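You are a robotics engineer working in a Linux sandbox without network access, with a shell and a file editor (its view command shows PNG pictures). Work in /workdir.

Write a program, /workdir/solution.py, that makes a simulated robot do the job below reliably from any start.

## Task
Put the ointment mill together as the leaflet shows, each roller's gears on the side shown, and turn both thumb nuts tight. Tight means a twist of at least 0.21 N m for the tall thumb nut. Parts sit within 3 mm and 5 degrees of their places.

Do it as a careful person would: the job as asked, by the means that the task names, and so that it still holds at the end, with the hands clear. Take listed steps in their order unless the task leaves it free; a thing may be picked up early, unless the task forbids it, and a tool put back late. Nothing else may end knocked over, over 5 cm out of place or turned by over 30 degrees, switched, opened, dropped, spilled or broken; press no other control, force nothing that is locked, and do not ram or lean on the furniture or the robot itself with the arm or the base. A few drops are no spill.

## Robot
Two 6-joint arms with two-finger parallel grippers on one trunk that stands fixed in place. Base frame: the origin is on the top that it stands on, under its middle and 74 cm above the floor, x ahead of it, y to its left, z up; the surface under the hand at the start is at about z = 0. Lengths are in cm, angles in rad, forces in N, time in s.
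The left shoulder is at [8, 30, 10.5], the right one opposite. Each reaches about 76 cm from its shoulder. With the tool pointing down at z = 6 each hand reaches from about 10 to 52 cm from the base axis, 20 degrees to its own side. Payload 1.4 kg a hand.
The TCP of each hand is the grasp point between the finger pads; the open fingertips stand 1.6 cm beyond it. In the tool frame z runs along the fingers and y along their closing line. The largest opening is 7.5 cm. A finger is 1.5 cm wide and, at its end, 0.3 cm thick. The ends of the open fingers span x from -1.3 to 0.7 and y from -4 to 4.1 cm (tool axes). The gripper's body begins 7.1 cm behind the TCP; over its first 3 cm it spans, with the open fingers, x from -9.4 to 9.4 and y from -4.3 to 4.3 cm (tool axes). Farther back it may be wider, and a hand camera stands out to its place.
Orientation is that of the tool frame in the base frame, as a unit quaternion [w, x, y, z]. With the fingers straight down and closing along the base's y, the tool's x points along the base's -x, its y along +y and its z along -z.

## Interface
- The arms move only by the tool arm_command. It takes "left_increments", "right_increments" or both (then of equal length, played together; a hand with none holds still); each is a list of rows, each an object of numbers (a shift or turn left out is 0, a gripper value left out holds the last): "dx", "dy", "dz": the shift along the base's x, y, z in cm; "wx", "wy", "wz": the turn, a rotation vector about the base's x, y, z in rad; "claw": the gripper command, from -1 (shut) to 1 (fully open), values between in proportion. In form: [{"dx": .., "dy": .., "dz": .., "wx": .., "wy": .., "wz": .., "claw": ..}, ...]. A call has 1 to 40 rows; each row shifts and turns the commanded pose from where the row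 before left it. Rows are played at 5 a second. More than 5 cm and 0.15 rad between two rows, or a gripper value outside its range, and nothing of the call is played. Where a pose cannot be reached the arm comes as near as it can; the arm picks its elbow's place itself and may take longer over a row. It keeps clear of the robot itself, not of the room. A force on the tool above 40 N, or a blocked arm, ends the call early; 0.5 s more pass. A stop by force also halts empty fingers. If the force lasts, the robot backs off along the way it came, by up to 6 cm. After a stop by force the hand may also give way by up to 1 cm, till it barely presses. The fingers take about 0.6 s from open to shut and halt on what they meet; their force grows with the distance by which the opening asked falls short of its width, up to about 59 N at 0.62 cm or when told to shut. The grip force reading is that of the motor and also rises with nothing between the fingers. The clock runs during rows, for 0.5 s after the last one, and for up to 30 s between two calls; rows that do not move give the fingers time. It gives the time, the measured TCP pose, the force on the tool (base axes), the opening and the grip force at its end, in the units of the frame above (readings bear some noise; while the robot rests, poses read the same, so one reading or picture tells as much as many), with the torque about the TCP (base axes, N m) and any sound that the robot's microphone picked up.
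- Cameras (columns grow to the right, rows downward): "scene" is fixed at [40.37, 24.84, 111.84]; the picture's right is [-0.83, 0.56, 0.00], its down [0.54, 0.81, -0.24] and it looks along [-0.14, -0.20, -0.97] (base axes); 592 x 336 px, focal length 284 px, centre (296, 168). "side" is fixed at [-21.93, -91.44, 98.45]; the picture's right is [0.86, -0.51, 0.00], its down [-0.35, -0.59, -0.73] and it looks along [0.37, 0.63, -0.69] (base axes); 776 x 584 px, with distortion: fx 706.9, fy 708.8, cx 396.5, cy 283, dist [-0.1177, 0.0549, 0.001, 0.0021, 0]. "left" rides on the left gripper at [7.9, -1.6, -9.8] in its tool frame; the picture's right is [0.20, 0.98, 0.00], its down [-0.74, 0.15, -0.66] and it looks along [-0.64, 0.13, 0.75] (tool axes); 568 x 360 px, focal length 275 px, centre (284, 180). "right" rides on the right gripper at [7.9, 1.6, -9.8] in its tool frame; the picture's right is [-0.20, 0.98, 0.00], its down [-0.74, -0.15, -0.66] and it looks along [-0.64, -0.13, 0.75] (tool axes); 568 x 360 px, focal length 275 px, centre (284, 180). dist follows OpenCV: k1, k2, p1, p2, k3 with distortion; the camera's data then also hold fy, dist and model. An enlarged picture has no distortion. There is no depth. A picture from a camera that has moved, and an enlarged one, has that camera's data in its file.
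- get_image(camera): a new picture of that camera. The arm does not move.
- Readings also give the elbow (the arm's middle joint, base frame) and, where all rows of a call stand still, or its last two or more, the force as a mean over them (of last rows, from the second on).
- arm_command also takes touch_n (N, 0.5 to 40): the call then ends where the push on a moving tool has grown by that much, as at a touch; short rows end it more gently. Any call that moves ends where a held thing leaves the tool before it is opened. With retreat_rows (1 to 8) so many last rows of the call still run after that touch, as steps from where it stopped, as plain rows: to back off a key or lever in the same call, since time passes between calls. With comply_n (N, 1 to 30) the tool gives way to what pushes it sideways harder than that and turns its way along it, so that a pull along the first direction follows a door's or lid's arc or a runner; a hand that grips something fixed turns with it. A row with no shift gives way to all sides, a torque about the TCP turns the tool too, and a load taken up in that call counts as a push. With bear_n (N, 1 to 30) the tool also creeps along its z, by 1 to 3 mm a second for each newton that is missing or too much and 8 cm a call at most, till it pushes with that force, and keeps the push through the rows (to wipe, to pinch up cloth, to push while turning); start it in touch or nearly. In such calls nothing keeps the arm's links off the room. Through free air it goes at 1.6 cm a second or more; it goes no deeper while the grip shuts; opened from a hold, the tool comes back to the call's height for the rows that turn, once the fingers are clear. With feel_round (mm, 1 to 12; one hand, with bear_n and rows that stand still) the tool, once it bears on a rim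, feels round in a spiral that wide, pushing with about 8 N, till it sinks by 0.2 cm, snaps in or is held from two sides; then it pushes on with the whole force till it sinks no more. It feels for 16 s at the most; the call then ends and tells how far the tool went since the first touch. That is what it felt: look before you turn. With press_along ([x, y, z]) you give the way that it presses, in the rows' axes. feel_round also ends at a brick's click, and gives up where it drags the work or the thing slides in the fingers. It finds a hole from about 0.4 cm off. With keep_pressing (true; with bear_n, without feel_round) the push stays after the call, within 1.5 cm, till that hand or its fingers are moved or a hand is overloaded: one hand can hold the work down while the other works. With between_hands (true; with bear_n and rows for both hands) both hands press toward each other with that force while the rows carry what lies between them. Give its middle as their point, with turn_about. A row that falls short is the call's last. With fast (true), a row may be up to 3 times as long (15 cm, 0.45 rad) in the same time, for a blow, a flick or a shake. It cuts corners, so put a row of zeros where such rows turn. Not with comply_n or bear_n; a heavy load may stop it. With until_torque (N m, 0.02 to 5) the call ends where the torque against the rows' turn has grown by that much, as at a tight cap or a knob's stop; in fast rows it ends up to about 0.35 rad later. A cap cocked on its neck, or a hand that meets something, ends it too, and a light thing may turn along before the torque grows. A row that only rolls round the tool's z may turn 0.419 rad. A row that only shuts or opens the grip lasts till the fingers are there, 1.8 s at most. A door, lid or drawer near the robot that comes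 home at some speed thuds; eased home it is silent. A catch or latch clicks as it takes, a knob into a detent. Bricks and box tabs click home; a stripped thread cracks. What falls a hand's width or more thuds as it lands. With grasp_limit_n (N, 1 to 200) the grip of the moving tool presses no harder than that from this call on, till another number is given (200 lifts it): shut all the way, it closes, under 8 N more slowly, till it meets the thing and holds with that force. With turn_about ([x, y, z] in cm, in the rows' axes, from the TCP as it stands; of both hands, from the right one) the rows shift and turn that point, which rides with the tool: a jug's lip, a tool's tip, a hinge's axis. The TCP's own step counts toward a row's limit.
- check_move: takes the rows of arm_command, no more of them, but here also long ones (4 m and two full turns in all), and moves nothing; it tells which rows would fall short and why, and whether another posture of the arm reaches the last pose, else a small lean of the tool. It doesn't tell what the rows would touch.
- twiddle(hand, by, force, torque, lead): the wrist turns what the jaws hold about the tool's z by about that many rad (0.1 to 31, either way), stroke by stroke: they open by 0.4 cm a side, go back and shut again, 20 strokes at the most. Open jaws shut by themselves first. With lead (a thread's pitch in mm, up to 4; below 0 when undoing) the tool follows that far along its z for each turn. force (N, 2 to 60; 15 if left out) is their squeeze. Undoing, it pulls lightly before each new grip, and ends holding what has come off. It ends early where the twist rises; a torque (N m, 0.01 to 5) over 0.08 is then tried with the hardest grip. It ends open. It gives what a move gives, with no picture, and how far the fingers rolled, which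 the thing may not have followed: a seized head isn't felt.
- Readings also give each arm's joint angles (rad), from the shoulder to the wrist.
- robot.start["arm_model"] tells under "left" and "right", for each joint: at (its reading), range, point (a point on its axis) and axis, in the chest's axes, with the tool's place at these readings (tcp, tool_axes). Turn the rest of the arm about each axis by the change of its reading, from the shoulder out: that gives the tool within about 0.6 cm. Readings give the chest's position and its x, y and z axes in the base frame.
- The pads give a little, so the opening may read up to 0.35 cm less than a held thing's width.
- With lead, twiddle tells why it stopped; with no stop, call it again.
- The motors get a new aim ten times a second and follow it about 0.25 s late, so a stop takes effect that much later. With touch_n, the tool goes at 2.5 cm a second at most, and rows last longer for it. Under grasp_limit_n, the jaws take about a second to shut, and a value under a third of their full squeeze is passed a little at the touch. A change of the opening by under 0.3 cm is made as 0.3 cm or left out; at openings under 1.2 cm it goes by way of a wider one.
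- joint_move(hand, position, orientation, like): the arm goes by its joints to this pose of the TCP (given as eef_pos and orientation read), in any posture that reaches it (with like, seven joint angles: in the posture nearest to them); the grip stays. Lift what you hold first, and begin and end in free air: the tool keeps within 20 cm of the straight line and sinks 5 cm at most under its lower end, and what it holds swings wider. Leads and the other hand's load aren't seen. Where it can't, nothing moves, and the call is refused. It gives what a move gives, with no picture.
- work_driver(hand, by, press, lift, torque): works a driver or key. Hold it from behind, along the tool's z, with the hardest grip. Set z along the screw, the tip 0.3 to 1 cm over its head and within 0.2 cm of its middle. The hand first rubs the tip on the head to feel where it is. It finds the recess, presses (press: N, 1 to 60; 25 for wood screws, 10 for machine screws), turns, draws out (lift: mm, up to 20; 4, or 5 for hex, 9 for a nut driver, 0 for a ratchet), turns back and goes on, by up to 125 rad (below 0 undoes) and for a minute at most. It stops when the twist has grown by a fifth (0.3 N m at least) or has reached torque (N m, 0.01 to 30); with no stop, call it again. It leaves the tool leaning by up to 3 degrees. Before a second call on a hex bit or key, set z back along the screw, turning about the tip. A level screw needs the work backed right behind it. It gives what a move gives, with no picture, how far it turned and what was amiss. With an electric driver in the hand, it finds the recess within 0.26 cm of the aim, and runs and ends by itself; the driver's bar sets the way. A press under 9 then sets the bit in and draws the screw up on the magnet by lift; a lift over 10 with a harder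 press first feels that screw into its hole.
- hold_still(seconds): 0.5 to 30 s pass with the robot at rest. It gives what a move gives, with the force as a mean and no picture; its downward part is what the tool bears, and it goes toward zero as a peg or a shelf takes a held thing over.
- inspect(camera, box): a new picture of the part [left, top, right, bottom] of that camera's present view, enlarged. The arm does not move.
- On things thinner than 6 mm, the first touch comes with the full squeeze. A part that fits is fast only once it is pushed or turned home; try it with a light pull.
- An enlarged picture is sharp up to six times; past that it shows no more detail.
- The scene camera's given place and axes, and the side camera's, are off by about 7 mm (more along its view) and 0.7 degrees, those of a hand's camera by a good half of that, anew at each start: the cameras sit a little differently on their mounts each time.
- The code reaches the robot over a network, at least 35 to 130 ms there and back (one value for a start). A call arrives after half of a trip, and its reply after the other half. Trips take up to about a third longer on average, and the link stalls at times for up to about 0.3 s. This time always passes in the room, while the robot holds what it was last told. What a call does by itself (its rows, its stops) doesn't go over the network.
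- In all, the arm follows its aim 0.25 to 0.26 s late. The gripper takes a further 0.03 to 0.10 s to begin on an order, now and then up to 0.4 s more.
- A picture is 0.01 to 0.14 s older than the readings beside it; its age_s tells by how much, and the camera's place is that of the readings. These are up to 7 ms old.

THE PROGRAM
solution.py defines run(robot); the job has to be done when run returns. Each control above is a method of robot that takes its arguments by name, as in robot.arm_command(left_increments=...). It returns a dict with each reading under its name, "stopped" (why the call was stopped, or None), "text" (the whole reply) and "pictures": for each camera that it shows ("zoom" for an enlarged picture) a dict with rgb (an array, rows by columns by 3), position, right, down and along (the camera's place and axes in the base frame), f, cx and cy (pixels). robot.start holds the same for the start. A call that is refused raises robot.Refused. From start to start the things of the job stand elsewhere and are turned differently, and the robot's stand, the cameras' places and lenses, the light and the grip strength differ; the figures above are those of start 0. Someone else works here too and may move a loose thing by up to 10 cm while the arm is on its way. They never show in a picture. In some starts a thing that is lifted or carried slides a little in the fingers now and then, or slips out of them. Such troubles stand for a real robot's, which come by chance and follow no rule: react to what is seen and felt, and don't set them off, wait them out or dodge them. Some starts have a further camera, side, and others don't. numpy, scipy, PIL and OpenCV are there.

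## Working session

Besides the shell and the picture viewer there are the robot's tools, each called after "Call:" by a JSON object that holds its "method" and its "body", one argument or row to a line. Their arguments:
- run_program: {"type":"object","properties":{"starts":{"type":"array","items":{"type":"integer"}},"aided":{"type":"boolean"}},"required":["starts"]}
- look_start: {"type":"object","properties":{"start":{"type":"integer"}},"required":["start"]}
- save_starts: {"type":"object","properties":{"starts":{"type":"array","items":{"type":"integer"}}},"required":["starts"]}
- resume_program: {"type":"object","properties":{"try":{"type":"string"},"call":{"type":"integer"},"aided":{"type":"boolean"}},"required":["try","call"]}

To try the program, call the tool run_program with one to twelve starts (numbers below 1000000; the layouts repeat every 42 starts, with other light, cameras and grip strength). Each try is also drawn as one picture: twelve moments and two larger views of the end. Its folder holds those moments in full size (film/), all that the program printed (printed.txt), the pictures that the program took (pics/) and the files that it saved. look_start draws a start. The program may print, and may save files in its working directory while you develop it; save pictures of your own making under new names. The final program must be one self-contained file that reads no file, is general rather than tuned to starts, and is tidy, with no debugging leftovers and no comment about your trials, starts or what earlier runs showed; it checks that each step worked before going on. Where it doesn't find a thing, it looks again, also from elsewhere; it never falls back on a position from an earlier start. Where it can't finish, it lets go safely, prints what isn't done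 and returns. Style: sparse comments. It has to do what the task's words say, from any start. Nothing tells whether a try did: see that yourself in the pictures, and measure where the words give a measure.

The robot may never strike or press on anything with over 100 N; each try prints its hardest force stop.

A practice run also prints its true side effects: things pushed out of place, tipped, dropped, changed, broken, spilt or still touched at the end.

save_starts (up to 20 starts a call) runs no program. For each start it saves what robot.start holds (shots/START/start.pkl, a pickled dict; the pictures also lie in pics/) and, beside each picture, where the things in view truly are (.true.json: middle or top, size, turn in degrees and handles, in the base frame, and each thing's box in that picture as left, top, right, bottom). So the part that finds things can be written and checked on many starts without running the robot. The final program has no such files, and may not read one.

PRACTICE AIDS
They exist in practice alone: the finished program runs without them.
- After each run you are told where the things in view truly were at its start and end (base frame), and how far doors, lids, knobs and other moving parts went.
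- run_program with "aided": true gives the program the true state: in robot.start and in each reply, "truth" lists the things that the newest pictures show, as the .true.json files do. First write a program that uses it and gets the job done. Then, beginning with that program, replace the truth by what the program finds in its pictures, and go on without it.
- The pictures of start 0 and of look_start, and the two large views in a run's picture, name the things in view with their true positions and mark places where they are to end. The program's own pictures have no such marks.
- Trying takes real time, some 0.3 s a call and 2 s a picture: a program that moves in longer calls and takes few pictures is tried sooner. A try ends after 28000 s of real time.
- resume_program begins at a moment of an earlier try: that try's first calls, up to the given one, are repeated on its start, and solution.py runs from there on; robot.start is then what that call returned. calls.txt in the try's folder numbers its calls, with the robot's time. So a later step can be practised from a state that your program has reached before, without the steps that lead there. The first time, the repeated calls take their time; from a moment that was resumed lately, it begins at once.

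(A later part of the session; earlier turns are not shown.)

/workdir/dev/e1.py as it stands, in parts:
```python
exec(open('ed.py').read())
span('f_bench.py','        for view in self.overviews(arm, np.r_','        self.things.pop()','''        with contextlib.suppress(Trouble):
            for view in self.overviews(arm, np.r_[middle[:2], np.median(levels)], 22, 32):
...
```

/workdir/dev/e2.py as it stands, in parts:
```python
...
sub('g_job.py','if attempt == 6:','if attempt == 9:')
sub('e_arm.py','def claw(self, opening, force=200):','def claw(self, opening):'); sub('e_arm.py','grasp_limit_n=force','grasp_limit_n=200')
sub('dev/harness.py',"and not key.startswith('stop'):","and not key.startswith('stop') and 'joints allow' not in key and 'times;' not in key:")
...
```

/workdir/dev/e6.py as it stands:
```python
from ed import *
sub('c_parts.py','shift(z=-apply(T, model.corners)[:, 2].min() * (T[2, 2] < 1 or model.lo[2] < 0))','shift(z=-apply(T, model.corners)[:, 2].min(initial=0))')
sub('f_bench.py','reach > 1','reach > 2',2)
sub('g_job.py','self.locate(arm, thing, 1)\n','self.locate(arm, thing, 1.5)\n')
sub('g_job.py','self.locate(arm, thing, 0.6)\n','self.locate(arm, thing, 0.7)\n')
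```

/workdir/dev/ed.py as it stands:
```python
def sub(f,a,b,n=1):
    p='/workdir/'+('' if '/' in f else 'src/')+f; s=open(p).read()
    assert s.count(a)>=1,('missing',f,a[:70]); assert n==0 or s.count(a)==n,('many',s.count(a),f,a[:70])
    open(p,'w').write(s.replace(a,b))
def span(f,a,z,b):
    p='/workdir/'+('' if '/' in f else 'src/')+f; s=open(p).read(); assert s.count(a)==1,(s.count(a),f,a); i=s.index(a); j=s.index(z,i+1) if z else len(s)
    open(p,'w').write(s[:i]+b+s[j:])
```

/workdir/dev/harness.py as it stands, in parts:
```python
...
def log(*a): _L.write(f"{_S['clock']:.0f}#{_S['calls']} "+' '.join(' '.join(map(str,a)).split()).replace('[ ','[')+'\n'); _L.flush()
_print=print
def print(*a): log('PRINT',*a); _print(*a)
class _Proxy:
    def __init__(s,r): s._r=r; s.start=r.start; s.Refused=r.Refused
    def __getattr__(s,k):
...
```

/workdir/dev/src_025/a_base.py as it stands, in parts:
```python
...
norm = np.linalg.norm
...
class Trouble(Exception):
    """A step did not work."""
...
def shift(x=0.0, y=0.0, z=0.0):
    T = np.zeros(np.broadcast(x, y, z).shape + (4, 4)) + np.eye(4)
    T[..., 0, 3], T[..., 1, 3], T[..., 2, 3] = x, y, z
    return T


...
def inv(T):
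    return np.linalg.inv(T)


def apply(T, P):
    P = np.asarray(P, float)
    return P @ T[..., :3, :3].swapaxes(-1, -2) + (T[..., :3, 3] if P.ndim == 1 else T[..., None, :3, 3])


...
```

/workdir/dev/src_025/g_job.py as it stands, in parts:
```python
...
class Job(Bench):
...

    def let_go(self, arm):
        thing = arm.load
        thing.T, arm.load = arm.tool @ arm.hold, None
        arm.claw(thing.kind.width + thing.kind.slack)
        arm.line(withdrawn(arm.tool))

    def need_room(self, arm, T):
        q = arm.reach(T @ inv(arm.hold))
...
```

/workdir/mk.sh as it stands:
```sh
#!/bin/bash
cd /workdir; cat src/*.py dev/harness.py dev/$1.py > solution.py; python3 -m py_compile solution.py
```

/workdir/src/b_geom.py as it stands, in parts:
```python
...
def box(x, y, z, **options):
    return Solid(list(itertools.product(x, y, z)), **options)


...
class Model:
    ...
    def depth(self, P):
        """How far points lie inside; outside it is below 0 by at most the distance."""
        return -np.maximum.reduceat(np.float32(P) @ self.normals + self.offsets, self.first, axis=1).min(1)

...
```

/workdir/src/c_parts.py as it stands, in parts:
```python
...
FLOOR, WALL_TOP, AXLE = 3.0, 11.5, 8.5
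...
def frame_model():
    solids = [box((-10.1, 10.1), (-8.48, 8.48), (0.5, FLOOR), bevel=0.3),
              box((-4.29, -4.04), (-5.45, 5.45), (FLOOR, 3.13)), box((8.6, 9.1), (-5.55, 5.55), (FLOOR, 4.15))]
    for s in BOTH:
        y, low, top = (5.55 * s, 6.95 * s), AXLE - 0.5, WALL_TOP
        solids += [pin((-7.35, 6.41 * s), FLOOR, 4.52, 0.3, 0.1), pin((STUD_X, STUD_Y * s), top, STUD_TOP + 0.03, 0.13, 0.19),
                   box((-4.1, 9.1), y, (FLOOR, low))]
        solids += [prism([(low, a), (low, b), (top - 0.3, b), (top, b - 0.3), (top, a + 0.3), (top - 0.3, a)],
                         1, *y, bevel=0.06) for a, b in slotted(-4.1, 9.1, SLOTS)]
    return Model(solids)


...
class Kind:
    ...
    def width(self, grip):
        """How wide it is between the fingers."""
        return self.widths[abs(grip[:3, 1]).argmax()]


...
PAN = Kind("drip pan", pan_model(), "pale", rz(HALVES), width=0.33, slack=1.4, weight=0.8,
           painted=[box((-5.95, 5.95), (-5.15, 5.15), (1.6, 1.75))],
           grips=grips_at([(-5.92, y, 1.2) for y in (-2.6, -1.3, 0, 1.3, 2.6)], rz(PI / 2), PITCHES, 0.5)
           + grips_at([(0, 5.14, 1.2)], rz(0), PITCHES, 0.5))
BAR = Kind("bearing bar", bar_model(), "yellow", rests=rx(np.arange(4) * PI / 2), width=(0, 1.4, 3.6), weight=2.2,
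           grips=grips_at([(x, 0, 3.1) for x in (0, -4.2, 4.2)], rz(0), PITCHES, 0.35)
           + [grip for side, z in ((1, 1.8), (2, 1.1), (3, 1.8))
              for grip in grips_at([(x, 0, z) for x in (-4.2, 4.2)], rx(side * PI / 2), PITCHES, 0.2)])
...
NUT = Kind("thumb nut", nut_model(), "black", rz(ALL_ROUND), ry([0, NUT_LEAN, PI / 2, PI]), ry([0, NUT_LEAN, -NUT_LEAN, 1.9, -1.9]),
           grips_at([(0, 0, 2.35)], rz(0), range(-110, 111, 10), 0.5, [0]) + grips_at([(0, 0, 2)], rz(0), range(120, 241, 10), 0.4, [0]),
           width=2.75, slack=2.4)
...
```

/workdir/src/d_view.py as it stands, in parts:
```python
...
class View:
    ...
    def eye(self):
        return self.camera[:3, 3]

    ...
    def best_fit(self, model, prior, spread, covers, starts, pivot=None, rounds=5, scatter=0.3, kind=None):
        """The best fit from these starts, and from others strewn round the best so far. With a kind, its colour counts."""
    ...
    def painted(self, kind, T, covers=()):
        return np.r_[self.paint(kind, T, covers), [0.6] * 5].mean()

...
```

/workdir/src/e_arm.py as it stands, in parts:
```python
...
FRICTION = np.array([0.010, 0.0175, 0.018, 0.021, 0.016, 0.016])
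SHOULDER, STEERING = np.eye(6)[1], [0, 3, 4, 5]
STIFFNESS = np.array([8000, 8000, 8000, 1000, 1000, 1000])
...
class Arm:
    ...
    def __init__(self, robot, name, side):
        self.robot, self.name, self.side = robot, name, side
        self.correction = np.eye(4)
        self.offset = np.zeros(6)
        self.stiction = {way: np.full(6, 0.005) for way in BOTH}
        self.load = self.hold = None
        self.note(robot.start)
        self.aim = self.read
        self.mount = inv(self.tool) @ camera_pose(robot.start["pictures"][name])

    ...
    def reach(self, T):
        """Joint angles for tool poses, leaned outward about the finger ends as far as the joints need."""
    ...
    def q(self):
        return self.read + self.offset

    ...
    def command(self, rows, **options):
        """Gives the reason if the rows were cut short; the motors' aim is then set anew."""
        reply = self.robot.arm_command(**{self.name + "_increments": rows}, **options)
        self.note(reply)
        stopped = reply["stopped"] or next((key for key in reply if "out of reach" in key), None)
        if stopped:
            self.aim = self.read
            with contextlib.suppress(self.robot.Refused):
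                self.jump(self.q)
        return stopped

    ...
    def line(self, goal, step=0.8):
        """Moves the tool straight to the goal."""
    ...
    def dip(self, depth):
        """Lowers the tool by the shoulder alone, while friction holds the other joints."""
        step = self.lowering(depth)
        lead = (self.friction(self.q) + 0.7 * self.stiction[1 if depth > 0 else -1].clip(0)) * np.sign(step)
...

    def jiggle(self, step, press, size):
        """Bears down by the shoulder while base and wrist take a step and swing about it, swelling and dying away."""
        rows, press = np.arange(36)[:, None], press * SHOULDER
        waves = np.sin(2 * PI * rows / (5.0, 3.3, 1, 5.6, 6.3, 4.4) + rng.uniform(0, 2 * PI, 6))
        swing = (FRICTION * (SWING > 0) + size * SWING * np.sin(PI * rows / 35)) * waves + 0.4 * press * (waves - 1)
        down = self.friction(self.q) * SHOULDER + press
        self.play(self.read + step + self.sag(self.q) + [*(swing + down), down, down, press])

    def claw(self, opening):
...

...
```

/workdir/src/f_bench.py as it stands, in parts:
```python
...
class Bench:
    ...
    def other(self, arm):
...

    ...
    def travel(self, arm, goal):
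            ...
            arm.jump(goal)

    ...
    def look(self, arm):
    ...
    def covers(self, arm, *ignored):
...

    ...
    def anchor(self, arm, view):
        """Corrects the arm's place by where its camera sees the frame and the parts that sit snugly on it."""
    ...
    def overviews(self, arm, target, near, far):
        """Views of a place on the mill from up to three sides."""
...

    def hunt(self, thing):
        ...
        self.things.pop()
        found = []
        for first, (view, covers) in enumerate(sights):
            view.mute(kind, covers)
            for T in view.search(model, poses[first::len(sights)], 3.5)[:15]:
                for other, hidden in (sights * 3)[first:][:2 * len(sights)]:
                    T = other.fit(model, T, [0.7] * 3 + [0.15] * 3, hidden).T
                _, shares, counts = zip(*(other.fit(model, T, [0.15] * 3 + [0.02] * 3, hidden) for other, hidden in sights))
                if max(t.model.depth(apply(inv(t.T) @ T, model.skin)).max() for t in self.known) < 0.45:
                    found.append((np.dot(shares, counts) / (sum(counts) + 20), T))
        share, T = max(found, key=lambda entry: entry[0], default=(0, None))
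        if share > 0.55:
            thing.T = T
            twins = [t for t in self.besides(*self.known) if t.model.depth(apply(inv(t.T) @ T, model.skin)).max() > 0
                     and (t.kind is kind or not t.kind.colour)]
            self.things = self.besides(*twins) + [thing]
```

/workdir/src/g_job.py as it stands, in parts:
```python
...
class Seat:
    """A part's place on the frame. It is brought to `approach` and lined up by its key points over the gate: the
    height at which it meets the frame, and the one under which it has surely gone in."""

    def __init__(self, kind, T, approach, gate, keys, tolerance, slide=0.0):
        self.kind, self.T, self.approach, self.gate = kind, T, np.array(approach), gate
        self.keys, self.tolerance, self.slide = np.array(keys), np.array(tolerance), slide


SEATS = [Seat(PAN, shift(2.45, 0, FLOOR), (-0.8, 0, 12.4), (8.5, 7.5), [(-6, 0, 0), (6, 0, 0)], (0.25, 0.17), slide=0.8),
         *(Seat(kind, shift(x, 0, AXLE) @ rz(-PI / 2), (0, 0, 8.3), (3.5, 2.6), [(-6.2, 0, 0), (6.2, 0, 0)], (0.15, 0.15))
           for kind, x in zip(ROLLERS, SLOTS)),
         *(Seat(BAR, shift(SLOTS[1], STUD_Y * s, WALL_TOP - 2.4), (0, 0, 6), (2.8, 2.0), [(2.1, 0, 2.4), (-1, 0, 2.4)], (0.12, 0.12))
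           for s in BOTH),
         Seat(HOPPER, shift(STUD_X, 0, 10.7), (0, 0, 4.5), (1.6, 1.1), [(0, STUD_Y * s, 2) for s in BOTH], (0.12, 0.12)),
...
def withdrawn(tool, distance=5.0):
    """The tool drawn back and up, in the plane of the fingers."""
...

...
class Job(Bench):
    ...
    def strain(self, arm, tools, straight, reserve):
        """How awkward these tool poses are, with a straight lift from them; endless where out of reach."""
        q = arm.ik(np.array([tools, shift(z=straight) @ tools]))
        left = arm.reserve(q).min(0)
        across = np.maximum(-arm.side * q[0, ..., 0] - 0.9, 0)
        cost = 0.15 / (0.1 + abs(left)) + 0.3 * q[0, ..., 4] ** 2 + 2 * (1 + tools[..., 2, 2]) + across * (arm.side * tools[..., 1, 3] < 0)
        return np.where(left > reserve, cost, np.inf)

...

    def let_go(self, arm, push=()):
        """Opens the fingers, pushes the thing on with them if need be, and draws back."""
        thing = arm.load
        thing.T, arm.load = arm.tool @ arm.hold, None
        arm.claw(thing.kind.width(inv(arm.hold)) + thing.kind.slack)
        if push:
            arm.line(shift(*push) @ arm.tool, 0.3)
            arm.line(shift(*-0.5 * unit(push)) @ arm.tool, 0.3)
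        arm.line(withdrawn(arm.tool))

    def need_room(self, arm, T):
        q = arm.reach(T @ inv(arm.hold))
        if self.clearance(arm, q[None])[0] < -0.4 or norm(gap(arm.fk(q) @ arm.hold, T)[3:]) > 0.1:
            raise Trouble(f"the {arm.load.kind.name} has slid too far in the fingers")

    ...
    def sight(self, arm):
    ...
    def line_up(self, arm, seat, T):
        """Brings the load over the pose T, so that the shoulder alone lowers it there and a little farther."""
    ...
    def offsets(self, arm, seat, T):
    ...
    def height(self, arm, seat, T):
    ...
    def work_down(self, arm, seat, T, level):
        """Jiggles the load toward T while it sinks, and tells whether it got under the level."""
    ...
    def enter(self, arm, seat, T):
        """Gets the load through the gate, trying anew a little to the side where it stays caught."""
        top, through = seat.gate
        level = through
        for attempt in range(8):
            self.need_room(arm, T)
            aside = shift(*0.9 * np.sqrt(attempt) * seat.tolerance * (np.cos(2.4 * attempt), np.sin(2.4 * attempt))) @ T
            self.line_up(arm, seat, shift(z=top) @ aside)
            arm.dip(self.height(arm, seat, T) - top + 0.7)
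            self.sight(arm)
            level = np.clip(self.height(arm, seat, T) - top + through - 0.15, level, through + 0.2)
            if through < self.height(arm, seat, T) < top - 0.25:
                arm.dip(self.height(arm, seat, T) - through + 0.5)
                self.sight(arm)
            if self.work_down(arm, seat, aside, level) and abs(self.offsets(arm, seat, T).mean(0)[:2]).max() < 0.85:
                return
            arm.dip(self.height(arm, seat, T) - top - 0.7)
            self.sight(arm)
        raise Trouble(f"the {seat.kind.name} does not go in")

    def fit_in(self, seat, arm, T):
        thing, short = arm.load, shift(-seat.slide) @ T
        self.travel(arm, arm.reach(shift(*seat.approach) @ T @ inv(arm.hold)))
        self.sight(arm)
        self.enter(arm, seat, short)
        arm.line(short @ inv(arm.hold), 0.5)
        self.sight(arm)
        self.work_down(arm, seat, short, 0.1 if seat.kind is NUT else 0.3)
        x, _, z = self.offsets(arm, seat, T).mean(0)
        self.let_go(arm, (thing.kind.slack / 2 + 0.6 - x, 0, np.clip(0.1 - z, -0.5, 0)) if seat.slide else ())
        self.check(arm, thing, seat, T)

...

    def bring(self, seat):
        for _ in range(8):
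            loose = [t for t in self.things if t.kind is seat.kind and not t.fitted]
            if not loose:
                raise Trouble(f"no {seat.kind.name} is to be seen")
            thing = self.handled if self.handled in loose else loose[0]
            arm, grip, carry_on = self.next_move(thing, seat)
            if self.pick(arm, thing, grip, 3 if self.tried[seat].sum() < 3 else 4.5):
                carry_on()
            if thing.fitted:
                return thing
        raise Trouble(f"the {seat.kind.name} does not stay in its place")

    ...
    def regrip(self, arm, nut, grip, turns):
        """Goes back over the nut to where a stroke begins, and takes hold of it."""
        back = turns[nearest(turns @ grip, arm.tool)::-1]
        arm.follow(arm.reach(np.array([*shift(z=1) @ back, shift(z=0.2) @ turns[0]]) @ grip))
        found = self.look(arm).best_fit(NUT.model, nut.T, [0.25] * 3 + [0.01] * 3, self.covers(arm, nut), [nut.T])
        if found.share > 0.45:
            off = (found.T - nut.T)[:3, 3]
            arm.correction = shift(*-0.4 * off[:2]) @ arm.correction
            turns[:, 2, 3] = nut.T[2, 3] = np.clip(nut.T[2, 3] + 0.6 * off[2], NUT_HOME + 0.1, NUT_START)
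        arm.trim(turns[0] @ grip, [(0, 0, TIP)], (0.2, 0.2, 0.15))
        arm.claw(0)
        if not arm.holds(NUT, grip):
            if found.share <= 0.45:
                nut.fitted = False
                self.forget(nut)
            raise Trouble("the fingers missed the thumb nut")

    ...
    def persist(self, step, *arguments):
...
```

```bash
cd /workdir && cp -r src dev/src_029 && cd dev && cat > e_.py <<'E'
from ed import *
sub('c_parts.py','box((-4.29, -4.04), (-5.45, 5.45), (FLOOR, 3.13)), box((8.6, 9.1), (-5.55, 5.55), (FLOOR, 4.15))','box((-4.5, -4.1), (-5.55, 5.55), (FLOOR, 3.38)), box((8.6, 9.1), (-5.55, 5.55), (FLOOR, 5.13))')
sub('g_job.py','''height at which it meets the frame, and the one under which it has surely gone in."""

    def __init__(self, kind, T, approach, gate, keys, tolerance, slide=0.0):''','''height at which it meets the frame, and the one under which it has surely gone in. Seen farther aside than
    `leeway`, it is not in its place."""

    def __init__(self, kind, T, approach, gate, keys, tolerance, leeway=0.5):''')
sub('g_job.py','self.keys, self.tolerance, self.slide = np.array(keys), np.array(tolerance), slide','self.keys, self.tolerance, self.leeway = np.array(keys), np.array(tolerance), leeway')
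sub('g_job.py','Seat(PAN, shift(2.45, 0, FLOOR), (-0.8, 0, 12.4), (8.5, 7.5), [(-6, 0, 0), (6, 0, 0)], (0.25, 0.17), slide=0.8)','Seat(PAN, shift(2.22, 0, FLOOR), (-0.5, 0, 12.4), (8.5, 7.5), [(-6, 0, 0), (6, 0, 0)], (0.11, 0.17), leeway=0.26)')
sub('g_job.py','''abs(self.offsets(arm, seat, T).mean(0)[:2]).max() < 0.85:''','''norm(self.offsets(arm, seat, T).mean(0)[:2]) < 0.75:''')
span('g_job.py','''    def let_go(self, arm, push=()):''','''    def need_room''','''    def let_go(self, arm):
        thing = arm.load
        thing.T, arm.load = arm.tool @ arm.hold, None
        arm.claw(thing.kind.width(inv(arm.hold)) + thing.kind.slack)
        arm.line(withdrawn(arm.tool))

''')
span('g_job.py','''    def fit_in(self, seat, arm, T):''','''    def bring''','''    def centre(self, arm, seat, T):
        """Sets a load that has play in its seat down in the middle of it."""
        for attempt in range(5):
            if attempt:
                arm.dip(self.height(arm, seat, T) - 0.8)
                self.sight(arm)
            self.line_up(arm, seat, shift(z=0.1) @ T)
            arm.dip(self.height(arm, seat, T))
            self.sight(arm)
            off = self.offsets(arm, seat, T).mean(0)
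            if norm(off[:2].clip(-0.25, 0.25) * (1.5, 0.6)) < 0.2 and off[2] < 0.25:
                break

    def fit_in(self, seat, arm, T):
        thing, entry = arm.load, shift(-0.5 * (seat.kind is PAN)) @ T
        self.travel(arm, arm.reach(shift(*seat.approach) @ T @ inv(arm.hold)))
        self.sight(arm)
        self.enter(arm, seat, entry)
        arm.line(shift(z=seat.kind is PAN) @ entry @ inv(arm.hold), 0.5)
        self.sight(arm)
        if seat.kind is PAN:
            self.centre(arm, seat, T)
        else:
            self.work_down(arm, seat, T, 0.1 if seat.kind is NUT else 0.3)
        self.let_go(arm)
        self.check(arm, thing, seat, T)

    def check(self, arm, thing, seat, T):
        """Sees whether the part sits in its place, and in doubt looks again from elsewhere."""
        sightings = []
        for view in itertools.chain([self.look(arm)], self.overviews(arm, apply(T, thing.model.middle), 19, 28)):
            self.anchor(arm, view)
            found = view.best_fit(thing.model, T, [0.3] * 3 + [0.05] * 3, self.covers(arm, thing), [T, thing.T])
            if found.share > 0.57 and found.count > 25:
                sightings.append(found)
                poses, _, counts = map(np.array, zip(*sightings))
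                off = np.average(apply(poses - T, seat.keys), 0, counts ** 2)
                spare = seat.leeway - norm(off.mean(0)[:2])
                thing.fitted = spare > 0 and -0.6 < off[:, 2].max() < 0.38
                if (thing.fitted and spare > 1.5 / np.sqrt(counts.sum())) or len(sightings) == 3:
                    break
        if not sightings:
            raise Trouble(f"the {thing.kind.name} is not in its place")
        thing.T = np.array(T if thing.fitted else sightings[-1].T)
        self.known.append(thing)

''')
sub('g_job.py','''        found = self.look(arm).best_fit(NUT.model, nut.T, [0.25] * 3 + [0.01] * 3, self.covers(arm, nut), [nut.T])
        if found.share > 0.45:
''','''        view, covers = self.look(arm), self.covers(arm, nut)
        found = view.best_fit(NUT.model, nut.T, [0.25] * 3 + [0.01] * 3, covers, [nut.T])
        if found.share > 0.45:
''')
sub('g_job.py','''            if found.share <= 0.45:
''','''            if view.painted(NUT, nut.T, covers) < 0.5:
''')
sub('g_job.py','''        return np.where(left > reserve, cost, np.inf)''','''        allowed = norm(q[0, ..., None, :] - arm.barred, axis=-1).min(-1, initial=1) > 0.3
        return np.where((left > reserve) & allowed, cost, np.inf)''')
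sub('e_arm.py','''        self.load = self.hold = None
''','''        self.barred = np.empty((0, 6))
        self.load = self.hold = None
''')
sub('e_arm.py','''        stopped = reply["stopped"] or next((key for key in reply if "out of reach" in key), None)
        if stopped:
''','''        stopped = reply["stopped"]
        if any("out of reach" in key for key in reply):
            stopped, self.barred = "it may not go there", np.vstack([self.barred, self.q])
        if stopped:
''')
sub('e_arm.py','SHOULDER, STEERING = np.eye(6)[1], [0, 3, 4, 5]','SHOULDER, ELBOW, STEERING = np.eye(6)[1], np.eye(6)[2], [0, 3, 4, 5]')
sub('e_arm.py','rows, press = np.arange(36)[:, None], press * SHOULDER','rows, press = np.arange(36)[:, None], press * (SHOULDER + 0.45 * ELBOW)')
sub('e_arm.py','+ 0.4 * press * (waves - 1)','+ 0.4 * press * SHOULDER * (waves - 1)')
sub('f_bench.py','''                if max(t.model.depth(apply(inv(t.T) @ T, model.skin)).max() for t in self.known) < 0.45:
''','''                coloured = kind not in (BAR, NUT) or np.mean([other.painted(kind, T, hidden) for other, hidden in sights]) > 0.42
                if coloured and max(t.model.depth(apply(inv(t.T) @ T, model.skin)).max() for t in self.known) < 0.45:
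''')
E
python3 e_.py; cd ..; grep -n "def shift" -A8 src/a_base.py; grep -n "def apply" -A5 src/a_base.py; grep -B3 "HUNT.*\(bar\|nut\) True" runs/028*/log.txt | sed -E 's/.*(p[0-9]+) \[.*/\1/; s/.*HUNT [0-9]* (.*) True.*mine-true (\[[^]]*\]).*/\1 \2/' | tr '\n' ' ' | sed 's/--/\n/g' | head -30
```

```text
50:def shift(x=0.0, y=0.0, z=0.0):
51-    T = np.zeros(np.broadcast(x, y, z).shape + (4, 4)) + np.eye(4)
52-    T[..., 0, 3], T[..., 1, 3], T[..., 2, 3] = x, y, z
53-    return T
54-
55-
56-def pose(R, p=(0, 0, 0)):
57-    T = shift(*p)
58-    T[:3, :3] = R
66:def apply(T, P):
67-    P = np.asarray(P, float)
68-    return P @ T[..., :3, :3].swapaxes(-1, -2) + (T[..., :3, 3] if P.ndim == 1 else T[..., None, :3, 3])
69-
70-
71-def unit(v):
p68 p70 p48 bearing bar [-0.1 -0. -0.1] 
 p63 p78 p74 bearing bar [0. 0.1 -0.1] 
 p68 p50 p79 bearing bar [0. -0.2 -0.1] 
 p67 p65 p69 bearing bar [-0.1 -0.1 1.4] 
 p74 p84 p53 bearing bar [0.1 0. -0.1] 
 p56 p81 p75 bearing bar [0.5 0.1 -0.4] 
 p64 p81 p69 bearing bar [0.1 0.1 -0.1] 
 runs/028_start160/log.txt-1637#687 follow l 38 [21. 4.9 18.2] err [0.2 -0.14 -0.2 ] [1 15 -5 -2 -1 0] w 1.51 runs/028_start160/log.txt-1638#689 fit v163 ? q80 n283 [0.4 0.93 0.55] [-3 4 6] p91 bearing bar [0.4 -0.2 0.2] 
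 p48 p76 p41 bearing bar [0.6 -0.3 0.1] 
 p86 p49 p89 bearing bar [0.5 -0.5 -0.3] 
 p91 p66 p78 thumb nut [-0.2 -0.1 -0.4] 
 p85 p57 p89 bearing bar [-0. 0. 0.] 
 p82 p71 p83 bearing bar [-0.1 -0. -0. ] 
 p80 p78 p76 bearing bar [0.1 -0. -0.2] 
 p62 p62 p63 bearing bar [0. 0. -0.2] 
 p64 p69 p71 bearing bar [-0. 0. 0.] 
```

```bash
cd /workdir && cat > dev/x7.py <<'E'
def main(robot,b):
    b=Job(robot); b.persist(b.prepare)
    for i in range(3):
        b.tried.clear(); b.persist(b.install,SEATS[0]); b.placed[SEATS[0]].fitted=i==2
    for seat in SEATS[7:9]: b.persist(b.bring,seat)
    log('DONE')
E
./mk.sh x7
```

```text
(no output)
```

Call:
{"method": "run_program", "body": {
  "starts": [176,202,201,209,153,148,180,207],
  "aided": true
}}

```text
start 176: the program ran to its end; ended at 951 s after 411 calls; force stops 1, the hardest at 40 N; side effects: none; picture: runs/033_start176/film.png
truly, at the start (base frame, cm): drip pan middle [14.5, -8.0, 0.9], turned -75.0 degrees; outlet chute middle [47.2, -10.7, 3.3], turned -75.0 degrees; feed hopper middle [24.9, -30.3, 1.9], turned 46.0 degrees; bearing bar middle [58.5, -34.8, 1.8], turned -129.0 degrees; bearing bar middle [40.2, -27.3, 1.8], turned -128.0 degrees; red geared roller middle [34.2, 33.7, 3.9], turned -1.0 degrees; yellow geared roller middle [33.3, 41.2, 3.9], turned -1.0 degrees; green geared roller middle [33.2, 26.2, 3.9], turned -1.0 degrees; tall thumb nut middle [58.8, 40.3, 1.5], turned 29.0 degrees; tall thumb nut middle [45.0, 48.2, 1.5], turned 179.0 degrees; roller draining rack middle [33.3, 36.2, 2.3], turned -1.0 degrees; batch label box middle [69.9, -48.0, 2.5], turned -102.0 degrees; ointment mill frame middle [30.4, 10.0, 7.2], turned -90.0 degrees
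truly, at the end (base frame, cm): drip pan middle [32.7, 10.0, 3.9], turned -90.0 degrees; outlet chute middle [47.2, -10.7, 3.3], turned -75.0 degrees; feed hopper middle [24.9, -30.3, 1.9], turned 46.0 degrees; bearing bar middle [58.5, -34.8, 1.8], turned -129.0 degrees; bearing bar middle [40.2, -27.3, 1.8], turned -128.0 degrees; red geared roller middle [34.2, 33.7, 3.9], turned -1.0 degrees; yellow geared roller middle [33.3, 41.2, 3.9], turned -1.0 degrees; green geared roller middle [33.2, 26.2, 3.9], turned -1.0 degrees; tall thumb nut middle [35.0, 3.7, 15.2], turned -30.0 degrees; tall thumb nut middle [35.0, 16.2, 15.2], turned 134.0 degrees; ointment mill frame middle [30.4, 10.0, 7.2], turned -90.0 degrees; leaflet middle [64.6, 9.6, 13.3], turned -87.0 degrees; roller draining rack middle [33.3, 36.2, 2.3], turned -1.0 degrees

start 202: the program ran to its end; ended at 350 s after 143 calls; force stops 1, the hardest at 40 N; side effects: w mill pan is still touched; picture: runs/033_start202/film.png
truly, at the start (base frame, cm): drip pan middle [14.7, -2.5, 0.9], turned 170.0 degrees; outlet chute middle [40.4, -8.0, 3.3], turned 4.0 degrees; feed hopper middle [27.6, -24.3, 1.9], turned 126.0 degrees; bearing bar middle [37.3, -21.2, 1.8], turned 175.0 degrees; bearing bar middle [47.9, -25.7, 1.8], turned -91.0 degrees; red geared roller middle [37.0, 37.4, 3.9], turned 17.0 degrees; yellow geared roller middle [33.9, 44.3, 3.9], turned 17.0 degrees; green geared roller middle [38.4, 29.9, 3.9], turned 17.0 degrees; tall thumb nut middle [13.8, 52.9, 1.5], turned 108.0 degrees; tall thumb nut middle [22.7, 57.3, 1.5], turned -32.0 degrees; roller draining rack middle [35.4, 39.4, 2.3], turned 17.0 degrees; ointment mill frame middle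 [30.4, 15.0, 7.2], turned -90.0 degrees; leaflet middle [64.0, 14.3, 13.3], turned -92.0 degrees; batch label box middle [69.9, -43.0, 2.5], turned -102.0 degrees
truly, at the end (base frame, cm): drip pan middle [32.4, 14.9, 15.9], turned 90.0 degrees; outlet chute middle [40.4, -8.0, 3.3], turned 4.0 degrees; feed hopper middle [27.6, -24.3, 1.9], turned 126.0 degrees; bearing bar middle [37.3, -21.2, 1.8], turned 175.0 degrees; bearing bar middle [47.9, -25.7, 1.8], turned -91.0 degrees; red geared roller middle [37.0, 37.4, 3.9], turned 17.0 degrees; yellow geared roller middle [33.9, 44.3, 3.9], turned 17.0 degrees; green geared roller middle [38.4, 29.9, 3.9], turned 17.0 degrees; tall thumb nut middle [13.8, 52.9, 1.5], turned 108.0 degrees; tall thumb nut middle [22.7, 57.3, 1.5], turned -32.0 degrees; ointment mill frame middle [30.4, 15.0, 7.2], turned -90.0 degrees; roller draining rack middle [35.4, 39.4, 2.3], turned 17.0 degrees; leaflet middle [64.0, 14.3, 13.3], turned -92.0 degrees
pe(-1, 3), 0).reshape(len(P), -1)
ValueError: cannot reshape array of size 0 into shape (0,newaxis)

start 201: the program ran to its end; ended at 674 s after 340 calls; force stops 0; side effects: none; picture: runs/033_start201/film.png
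truly, at the start (base frame, cm): drip pan middle [26.2, -6.4, 0.9], turned -91.0 degrees; outlet chute middle [41.9, -13.4, 3.3], turned -145.0 degrees; feed hopper middle [29.1, -26.5, 1.9], turned -95.0 degrees; bearing bar middle [11.4, -11.4, 1.8], turned -65.0 degrees; bearing bar middle [59.6, -17.7, 1.8], turned 110.0 degrees; red geared roller middle [30.6, 38.8, 3.9], turned 2.0 degrees; yellow geared roller middle [29.4, 46.2, 3.9], turned 2.0 degrees; green geared roller middle [30.0, 31.2, 3.9], turned 2.0 degrees; tall thumb nut middle [56.7, 59.4, 1.5], turned 47.0 degrees; tall thumb nut middle [38.9, 58.5, 1.5], turned -154.0 degrees; roller draining rack middle [29.6, 41.2, 2.3], turned 2.0 degrees; batch label box middle [64.9, -43.0, 2.5], turned -102.0 degrees; ointment mill frame middle [25.4, 15.0, 7.2], turned -90.0 degrees
truly, at the end (base frame, cm): drip pan middle [27.7, 15.2, 3.9], turned -90.0 degrees; outlet chute middle [41.9, -13.4, 3.3], turned -145.0 degrees; feed hopper middle [29.1, -26.5, 1.9], turned -95.0 degrees; bearing bar middle [11.4, -11.4, 1.8], turned -65.0 degrees; bearing bar middle [59.6, -17.7, 1.8], turned 110.0 degrees; red geared roller middle [30.6, 38.8, 3.9], turned 2.0 degrees; yellow geared roller middle [29.4, 46.2, 3.9], turned 2.0 degrees; green geared roller middle [30.0, 31.2, 3.9], turned 2.0 degrees; tall thumb nut middle [30.0, 8.7, 15.2], turned -18.0 degrees; tall thumb nut middle [30.0, 21.2, 15.2], turned 147.0 degrees; ointment mill frame middle [25.4, 15.0, 7.2], turned -90.0 degrees; leaflet middle [54.0, 18.2, 13.3], turned -91.0 degrees; roller draining rack middle [29.6, 41.2, 2.3], turned 2.0 degrees

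start 209: the program ran to its end; ended at 646 s after 315 calls; force stops 0; side effects: none; picture: runs/033_start209/film.png
truly, at the start (base frame, cm): drip pan middle [23.1, -25.6, 0.9], turned 112.0 degrees; outlet chute middle [47.2, -19.8, 3.3], turned 16.0 degrees; feed hopper middle [43.4, -38.0, 1.9], turned -104.0 degrees; bearing bar middle [31.8, -49.1, 1.8], turned -32.0 degrees; bearing bar middle [63.3, -38.7, 1.8], turned 39.0 degrees; red geared roller middle [33.5, 19.9, 3.9], turned 24.0 degrees; yellow geared roller middle [29.6, 26.3, 3.9], turned 24.0 degrees; green geared roller middle [35.7, 12.7, 3.9], turned 24.0 degrees; tall thumb nut middle [43.5, 44.9, 1.5], turned 176.0 degrees; tall thumb nut middle [49.6, 21.3, 1.5], turned -58.0 degrees; roller draining rack middle [31.7, 21.7, 2.3], turned 24.0 degrees; ointment mill frame middle [30.4, -5.0, 7.2], turned -90.0 degrees; leaflet middle [66.3, -5.0, 13.3], turned -90.0 degrees; cream base tub middle [69.9, 55.0, 7.0], turned -78.0 degrees
truly, at the end (base frame, cm): drip pan middle [32.8, -5.0, 3.9], turned -90.0 degrees; outlet chute middle [47.2, -19.8, 3.3], turned 16.0 degrees; feed hopper middle [43.4, -38.0, 1.9], turned -104.0 degrees; bearing bar middle [31.8, -49.1, 1.8], turned -32.0 degrees; bearing bar middle [63.3, -38.7, 1.8], turned 39.0 degrees; red geared roller middle [33.5, 19.9, 3.9], turned 24.0 degrees; yellow geared roller middle [29.6, 26.3, 3.9], turned 24.0 degrees; green geared roller middle [35.7, 12.7, 3.9], turned 24.0 degrees; tall thumb nut middle [35.0, -11.2, 15.2], turned 92.0 degrees; tall thumb nut middle [35.0, 1.3, 15.2], turned -85.0 degrees; ointment mill frame middle [30.4, -5.0, 7.2], turned -90.0 degrees; leaflet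 middle [66.3, -5.0, 13.3], turned -90.0 degrees; roller draining rack middle [31.7, 21.7, 2.3], turned 24.0 degrees

start 153: the program ran to its end; ended at 1284 s after 544 calls; force stops 0; side effects: none; picture: runs/033_start153/film.png
truly, at the start (base frame, cm): drip pan middle [23.8, -3.1, 0.9], turned -64.0 degrees; outlet chute middle [47.0, -2.8, 3.3], turned -90.0 degrees; feed hopper middle [31.9, -19.3, 1.9], turned -143.0 degrees; bearing bar middle [59.6, -12.0, 1.8], turned 90.0 degrees; bearing bar middle [33.4, -32.7, 1.8], turned 65.0 degrees; red geared roller middle [27.4, 39.7, 3.9], turned -14.0 degrees; yellow geared roller middle [28.3, 47.2, 3.9], turned -14.0 degrees; green geared roller middle [24.8, 32.6, 3.9], turned -14.0 degrees; tall thumb nut middle [42.7, 27.1, 1.5], turned 138.0 degrees; tall thumb nut middle [45.3, 41.8, 1.5], turned 58.0 degrees; ointment mill frame middle [30.4, 15.0, 7.2], turned -90.0 degrees; roller draining rack middle [27.1, 42.2, 2.3], turned -14.0 degrees; leaflet middle [64.2, 21.0, 13.3], turned -86.0 degrees; batch label box middle [69.9, -43.0, 2.5], turned -102.0 degrees
truly, at the end (base frame, cm): drip pan middle [32.6, 14.9, 3.9], turned -90.0 degrees; outlet chute middle [47.0, -2.8, 3.3], turned -90.0 degrees; feed hopper middle [31.9, -19.3, 1.9], turned -143.0 degrees; bearing bar middle [59.6, -12.0, 1.8], turned 90.0 degrees; bearing bar middle [33.4, -32.7, 1.8], turned 65.0 degrees; red geared roller middle [27.4, 39.7, 3.9], turned -14.0 degrees; yellow geared roller middle [28.3, 47.2, 3.9], turned -14.0 degrees; green geared roller middle [24.8, 32.6, 3.9], turned -14.0 degrees; tall thumb nut middle [35.0, 21.2, 15.2], turned 127.0 degrees; tall thumb nut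 middle [35.0, 8.7, 15.2], turned 5.0 degrees; ointment mill frame middle [30.4, 15.0, 7.2], turned -90.0 degrees; leaflet middle [64.2, 21.0, 13.3], turned -86.0 degrees; roller draining rack middle [27.1, 42.2, 2.3], turned -14.0 degrees

start 148: the program ran to its end; ended at 938 s after 581 calls; force stops 0; side effects: none; picture: runs/033_start148/film.png
truly, at the start (base frame, cm): drip pan middle [25.1, -17.5, 0.9], turned 67.0 degrees; outlet chute middle [42.6, -15.0, 3.3], turned -87.0 degrees; feed hopper middle [27.1, -38.2, 1.9], turned -42.0 degrees; bearing bar middle [36.0, -11.6, 1.8], turned -172.0 degrees; bearing bar middle [47.7, -31.1, 1.8], turned 139.0 degrees; red geared roller middle [29.3, 32.1, 3.9], turned -3.0 degrees; yellow geared roller middle [28.9, 39.6, 3.9], turned -3.0 degrees; green geared roller middle [28.0, 24.7, 3.9], turned -3.0 degrees; tall thumb nut middle [25.6, 57.5, 1.5], turned 97.0 degrees; tall thumb nut middle [55.0, 38.1, 1.5], turned -112.0 degrees; roller draining rack middle [28.6, 34.6, 2.3], turned -3.0 degrees; ointment mill frame middle [30.4, 5.0, 7.2], turned -90.0 degrees; leaflet middle [62.3, -1.8, 13.3], turned -97.0 degrees; batch label box middle [69.9, -53.0, 2.5], turned -102.0 degrees
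truly, at the end (base frame, cm): drip pan middle [32.7, 5.2, 3.9], turned 90.0 degrees; outlet chute middle [42.6, -15.0, 3.3], turned -87.0 degrees; feed hopper middle [27.1, -38.2, 1.9], turned -42.0 degrees; bearing bar middle [36.0, -11.6, 1.8], turned -172.0 degrees; bearing bar middle [47.7, -31.1, 1.8], turned 139.0 degrees; red geared roller middle [29.3, 32.1, 3.9], turned -3.0 degrees; yellow geared roller middle [28.9, 39.6, 3.9], turned -3.0 degrees; green geared roller middle [28.0, 24.7, 3.9], turned -3.0 degrees; tall thumb nut middle [35.0, -1.3, 15.2], turned 0.0 degrees; tall thumb nut middle [35.0, 11.2, 15.2], turned -151.0 degrees; ointment mill frame middle [30.4, 5.0, 7.2], turned -90.0 degrees; leaflet middle [62.3, -1.8, 13.3], turned -97.0 degrees; roller draining rack middle [28.6, 34.6, 2.3], turned -3.0 degrees

start 180: the program ran to its end; ended at 706 s after 336 calls; force stops 0; side effects: none; picture: runs/033_start180/film.png
truly, at the start (base frame, cm): drip pan middle [17.5, -12.4, 0.9], turned -169.0 degrees; outlet chute middle [40.9, -14.1, 3.3], turned 157.0 degrees; feed hopper middle [37.5, -33.9, 1.9], turned -125.0 degrees; bearing bar middle [46.8, -40.5, 1.8], turned -1.0 degrees; bearing bar middle [54.1, -18.1, 1.8], turned 180.0 degrees; red geared roller middle [34.7, 35.2, 3.9], turned -8.0 degrees; yellow geared roller middle [34.9, 42.7, 3.9], turned -8.0 degrees; green geared roller middle [32.7, 27.9, 3.9], turned -8.0 degrees; tall thumb nut middle [29.9, 20.8, 1.5], turned -86.0 degrees; tall thumb nut middle [45.4, 14.5, 1.5], turned 134.0 degrees; roller draining rack middle [34.1, 37.7, 2.3], turned -8.0 degrees; ointment mill frame middle [30.4, 5.0, 7.2], turned -90.0 degrees;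 leaflet middle [66.3, 5.0, 13.3], turned -90.0 degrees; batch label box middle [69.9, -53.0, 2.5], turned -102.0 degrees
truly, at the end (base frame, cm): drip pan middle [32.8, 4.9, 3.9], turned -91.0 degrees; outlet chute middle [40.9, -14.1, 3.3], turned 157.0 degrees; feed hopper middle [37.5, -33.9, 1.9], turned -125.0 degrees; bearing bar middle [46.8, -40.5, 1.8], turned -1.0 degrees; bearing bar middle [54.1, -18.1, 1.8], turned 180.0 degrees; red geared roller middle [34.7, 35.2, 3.9], turned -8.0 degrees; yellow geared roller middle [34.9, 42.7, 3.9], turned -8.0 degrees; green geared roller middle [32.7, 27.9, 3.9], turned -8.0 degrees; tall thumb nut middle [35.0, 11.2, 15.2], turned -100.0 degrees; tall thumb nut middle [35.0, -1.3, 15.2], turned 106.0 degrees; ointment mill frame middle [30.4, 5.0, 7.2], turned -90.0 degrees; leaflet middle [66.3, 5.0, 13.3], turned -90.0 degrees; roller draining rack middle [34.1, 37.7, 2.3], turned -8.0 degrees

start 207: the program ran to its end; ended at 1485 s after 511 calls; force stops 0; side effects: none; picture: runs/033_start207/film.png
truly, at the start (base frame, cm): drip pan middle [23.7, -10.9, 0.9], turned -47.0 degrees; outlet chute middle [59.0, -15.2, 3.3], turned 142.0 degrees; feed hopper middle [24.1, -34.0, 1.9], turned 79.0 degrees; bearing bar middle [39.9, -13.3, 1.8], turned -163.0 degrees; bearing bar middle [46.6, -33.5, 1.8], turned -46.0 degrees; red geared roller middle [34.0, 36.5, 3.9], turned 0.0 degrees; yellow geared roller middle [33.1, 44.0, 3.9], turned 0.0 degrees; green geared roller middle [33.1, 29.0, 3.9], turned 0.0 degrees; tall thumb nut middle [46.4, 30.3, 1.5], turned -106.0 degrees; tall thumb nut middle [20.8, 53.2, 1.5], turned 41.0 degrees; roller draining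 rack middle [33.1, 38.9, 2.3], turned 0.0 degrees; ointment mill frame middle [30.4, 15.0, 7.2], turned -90.0 degrees; leaflet middle [64.9, 15.5, 13.3], turned -92.0 degrees; batch label box middle [69.9, -43.0, 2.5], turned -102.0 degrees
truly, at the end (base frame, cm): drip pan middle [32.6, 14.9, 3.9], turned -90.0 degrees; outlet chute middle [59.0, -15.2, 3.3], turned 142.0 degrees; feed hopper middle [24.1, -34.0, 1.9], turned 79.0 degrees; bearing bar middle [39.9, -13.3, 1.8], turned -163.0 degrees; bearing bar middle [46.6, -33.5, 1.8], turned -46.0 degrees; red geared roller middle [34.0, 36.5, 3.9], turned 0.0 degrees; yellow geared roller middle [33.1, 44.0, 3.9], turned 0.0 degrees; green geared roller middle [33.1, 29.0, 3.9], turned 0.0 degrees; tall thumb nut middle [46.4, 30.3, 1.5], turned -106.0 degrees; tall thumb nut middle [20.8, 53.2, 1.5], turned 41.0 degrees; roller draining rack middle [33.1, 38.9, 2.3], turned 0.0 degrees; ointment mill frame middle [30.4, 15.0, 7.2], turned -90.0 degrees; leaflet middle [64.9, 15.5, 13.3], turned -92.0 degrees
he {kind.name} is not where it was seen")
<run_path>.Trouble: the drip pan is not where it was seen
```

```bash
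cd /workdir; ./tr 33 | head -80; wc -l src/*.py
```

```text
148: 
153: 468 the fingers missed the drip pan;678 the drip pan is not where it was seen;945 the drip pan has slid too far in the fingers;
176: 258 KEY right hand out of reach, approached as far as the arm can row 3 (ro;259 the right arm stopped: it may not go there;537 STOPPED stopped in row 8 (left hand): the force on the tool passed its ;538 the left arm stopped: stopped in row 8 (left hand): the force on the to;607 KEY right hand out of reach, approached as far as the arm can row 1 (ro;610 the fingers missed the drip pan;
180: 
201: 
202: 343 STOPPED stopped in row 18 (left hand): the force on the tool passed its;344 the left arm stopped: stopped in row 18 (left hand): the force on the t;9x 347 EXC ['regroup:1716', 'free_hand:1691', 'clearance:965'] ValueError: can;350 EXC ['run:1913', 'main:1920', 'persist:1725', '_exc:1881', 'regroup:171;
207: 330 the drip pan is not where it was seen;454 the fingers missed the drip pan;590 the drip pan is not where it was seen;3x 642 no drip pan is to be seen;861 the drip pan is not where it was seen;1081 the drip pan has slid too far in the fingers;1204 STOPPED stopped in row 9 (left hand): the held thing left the tool; th;1205 the left arm stopped: stopped in row 9 (left hand): the held thing lef;1369 CHECK drip pan False;1485 the drip pan is not where it was seen;1485 EXC ['run:1913', 'main:1920', 'persist:1726', '_exc:1881', 'install:17;
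209: 
   94 src/a_base.py
  124 src/b_geom.py
  163 src/c_parts.py
  298 src/d_view.py
  230 src/e_arm.py
  383 src/f_bench.py
  452 src/g_job.py
 1744 total
```

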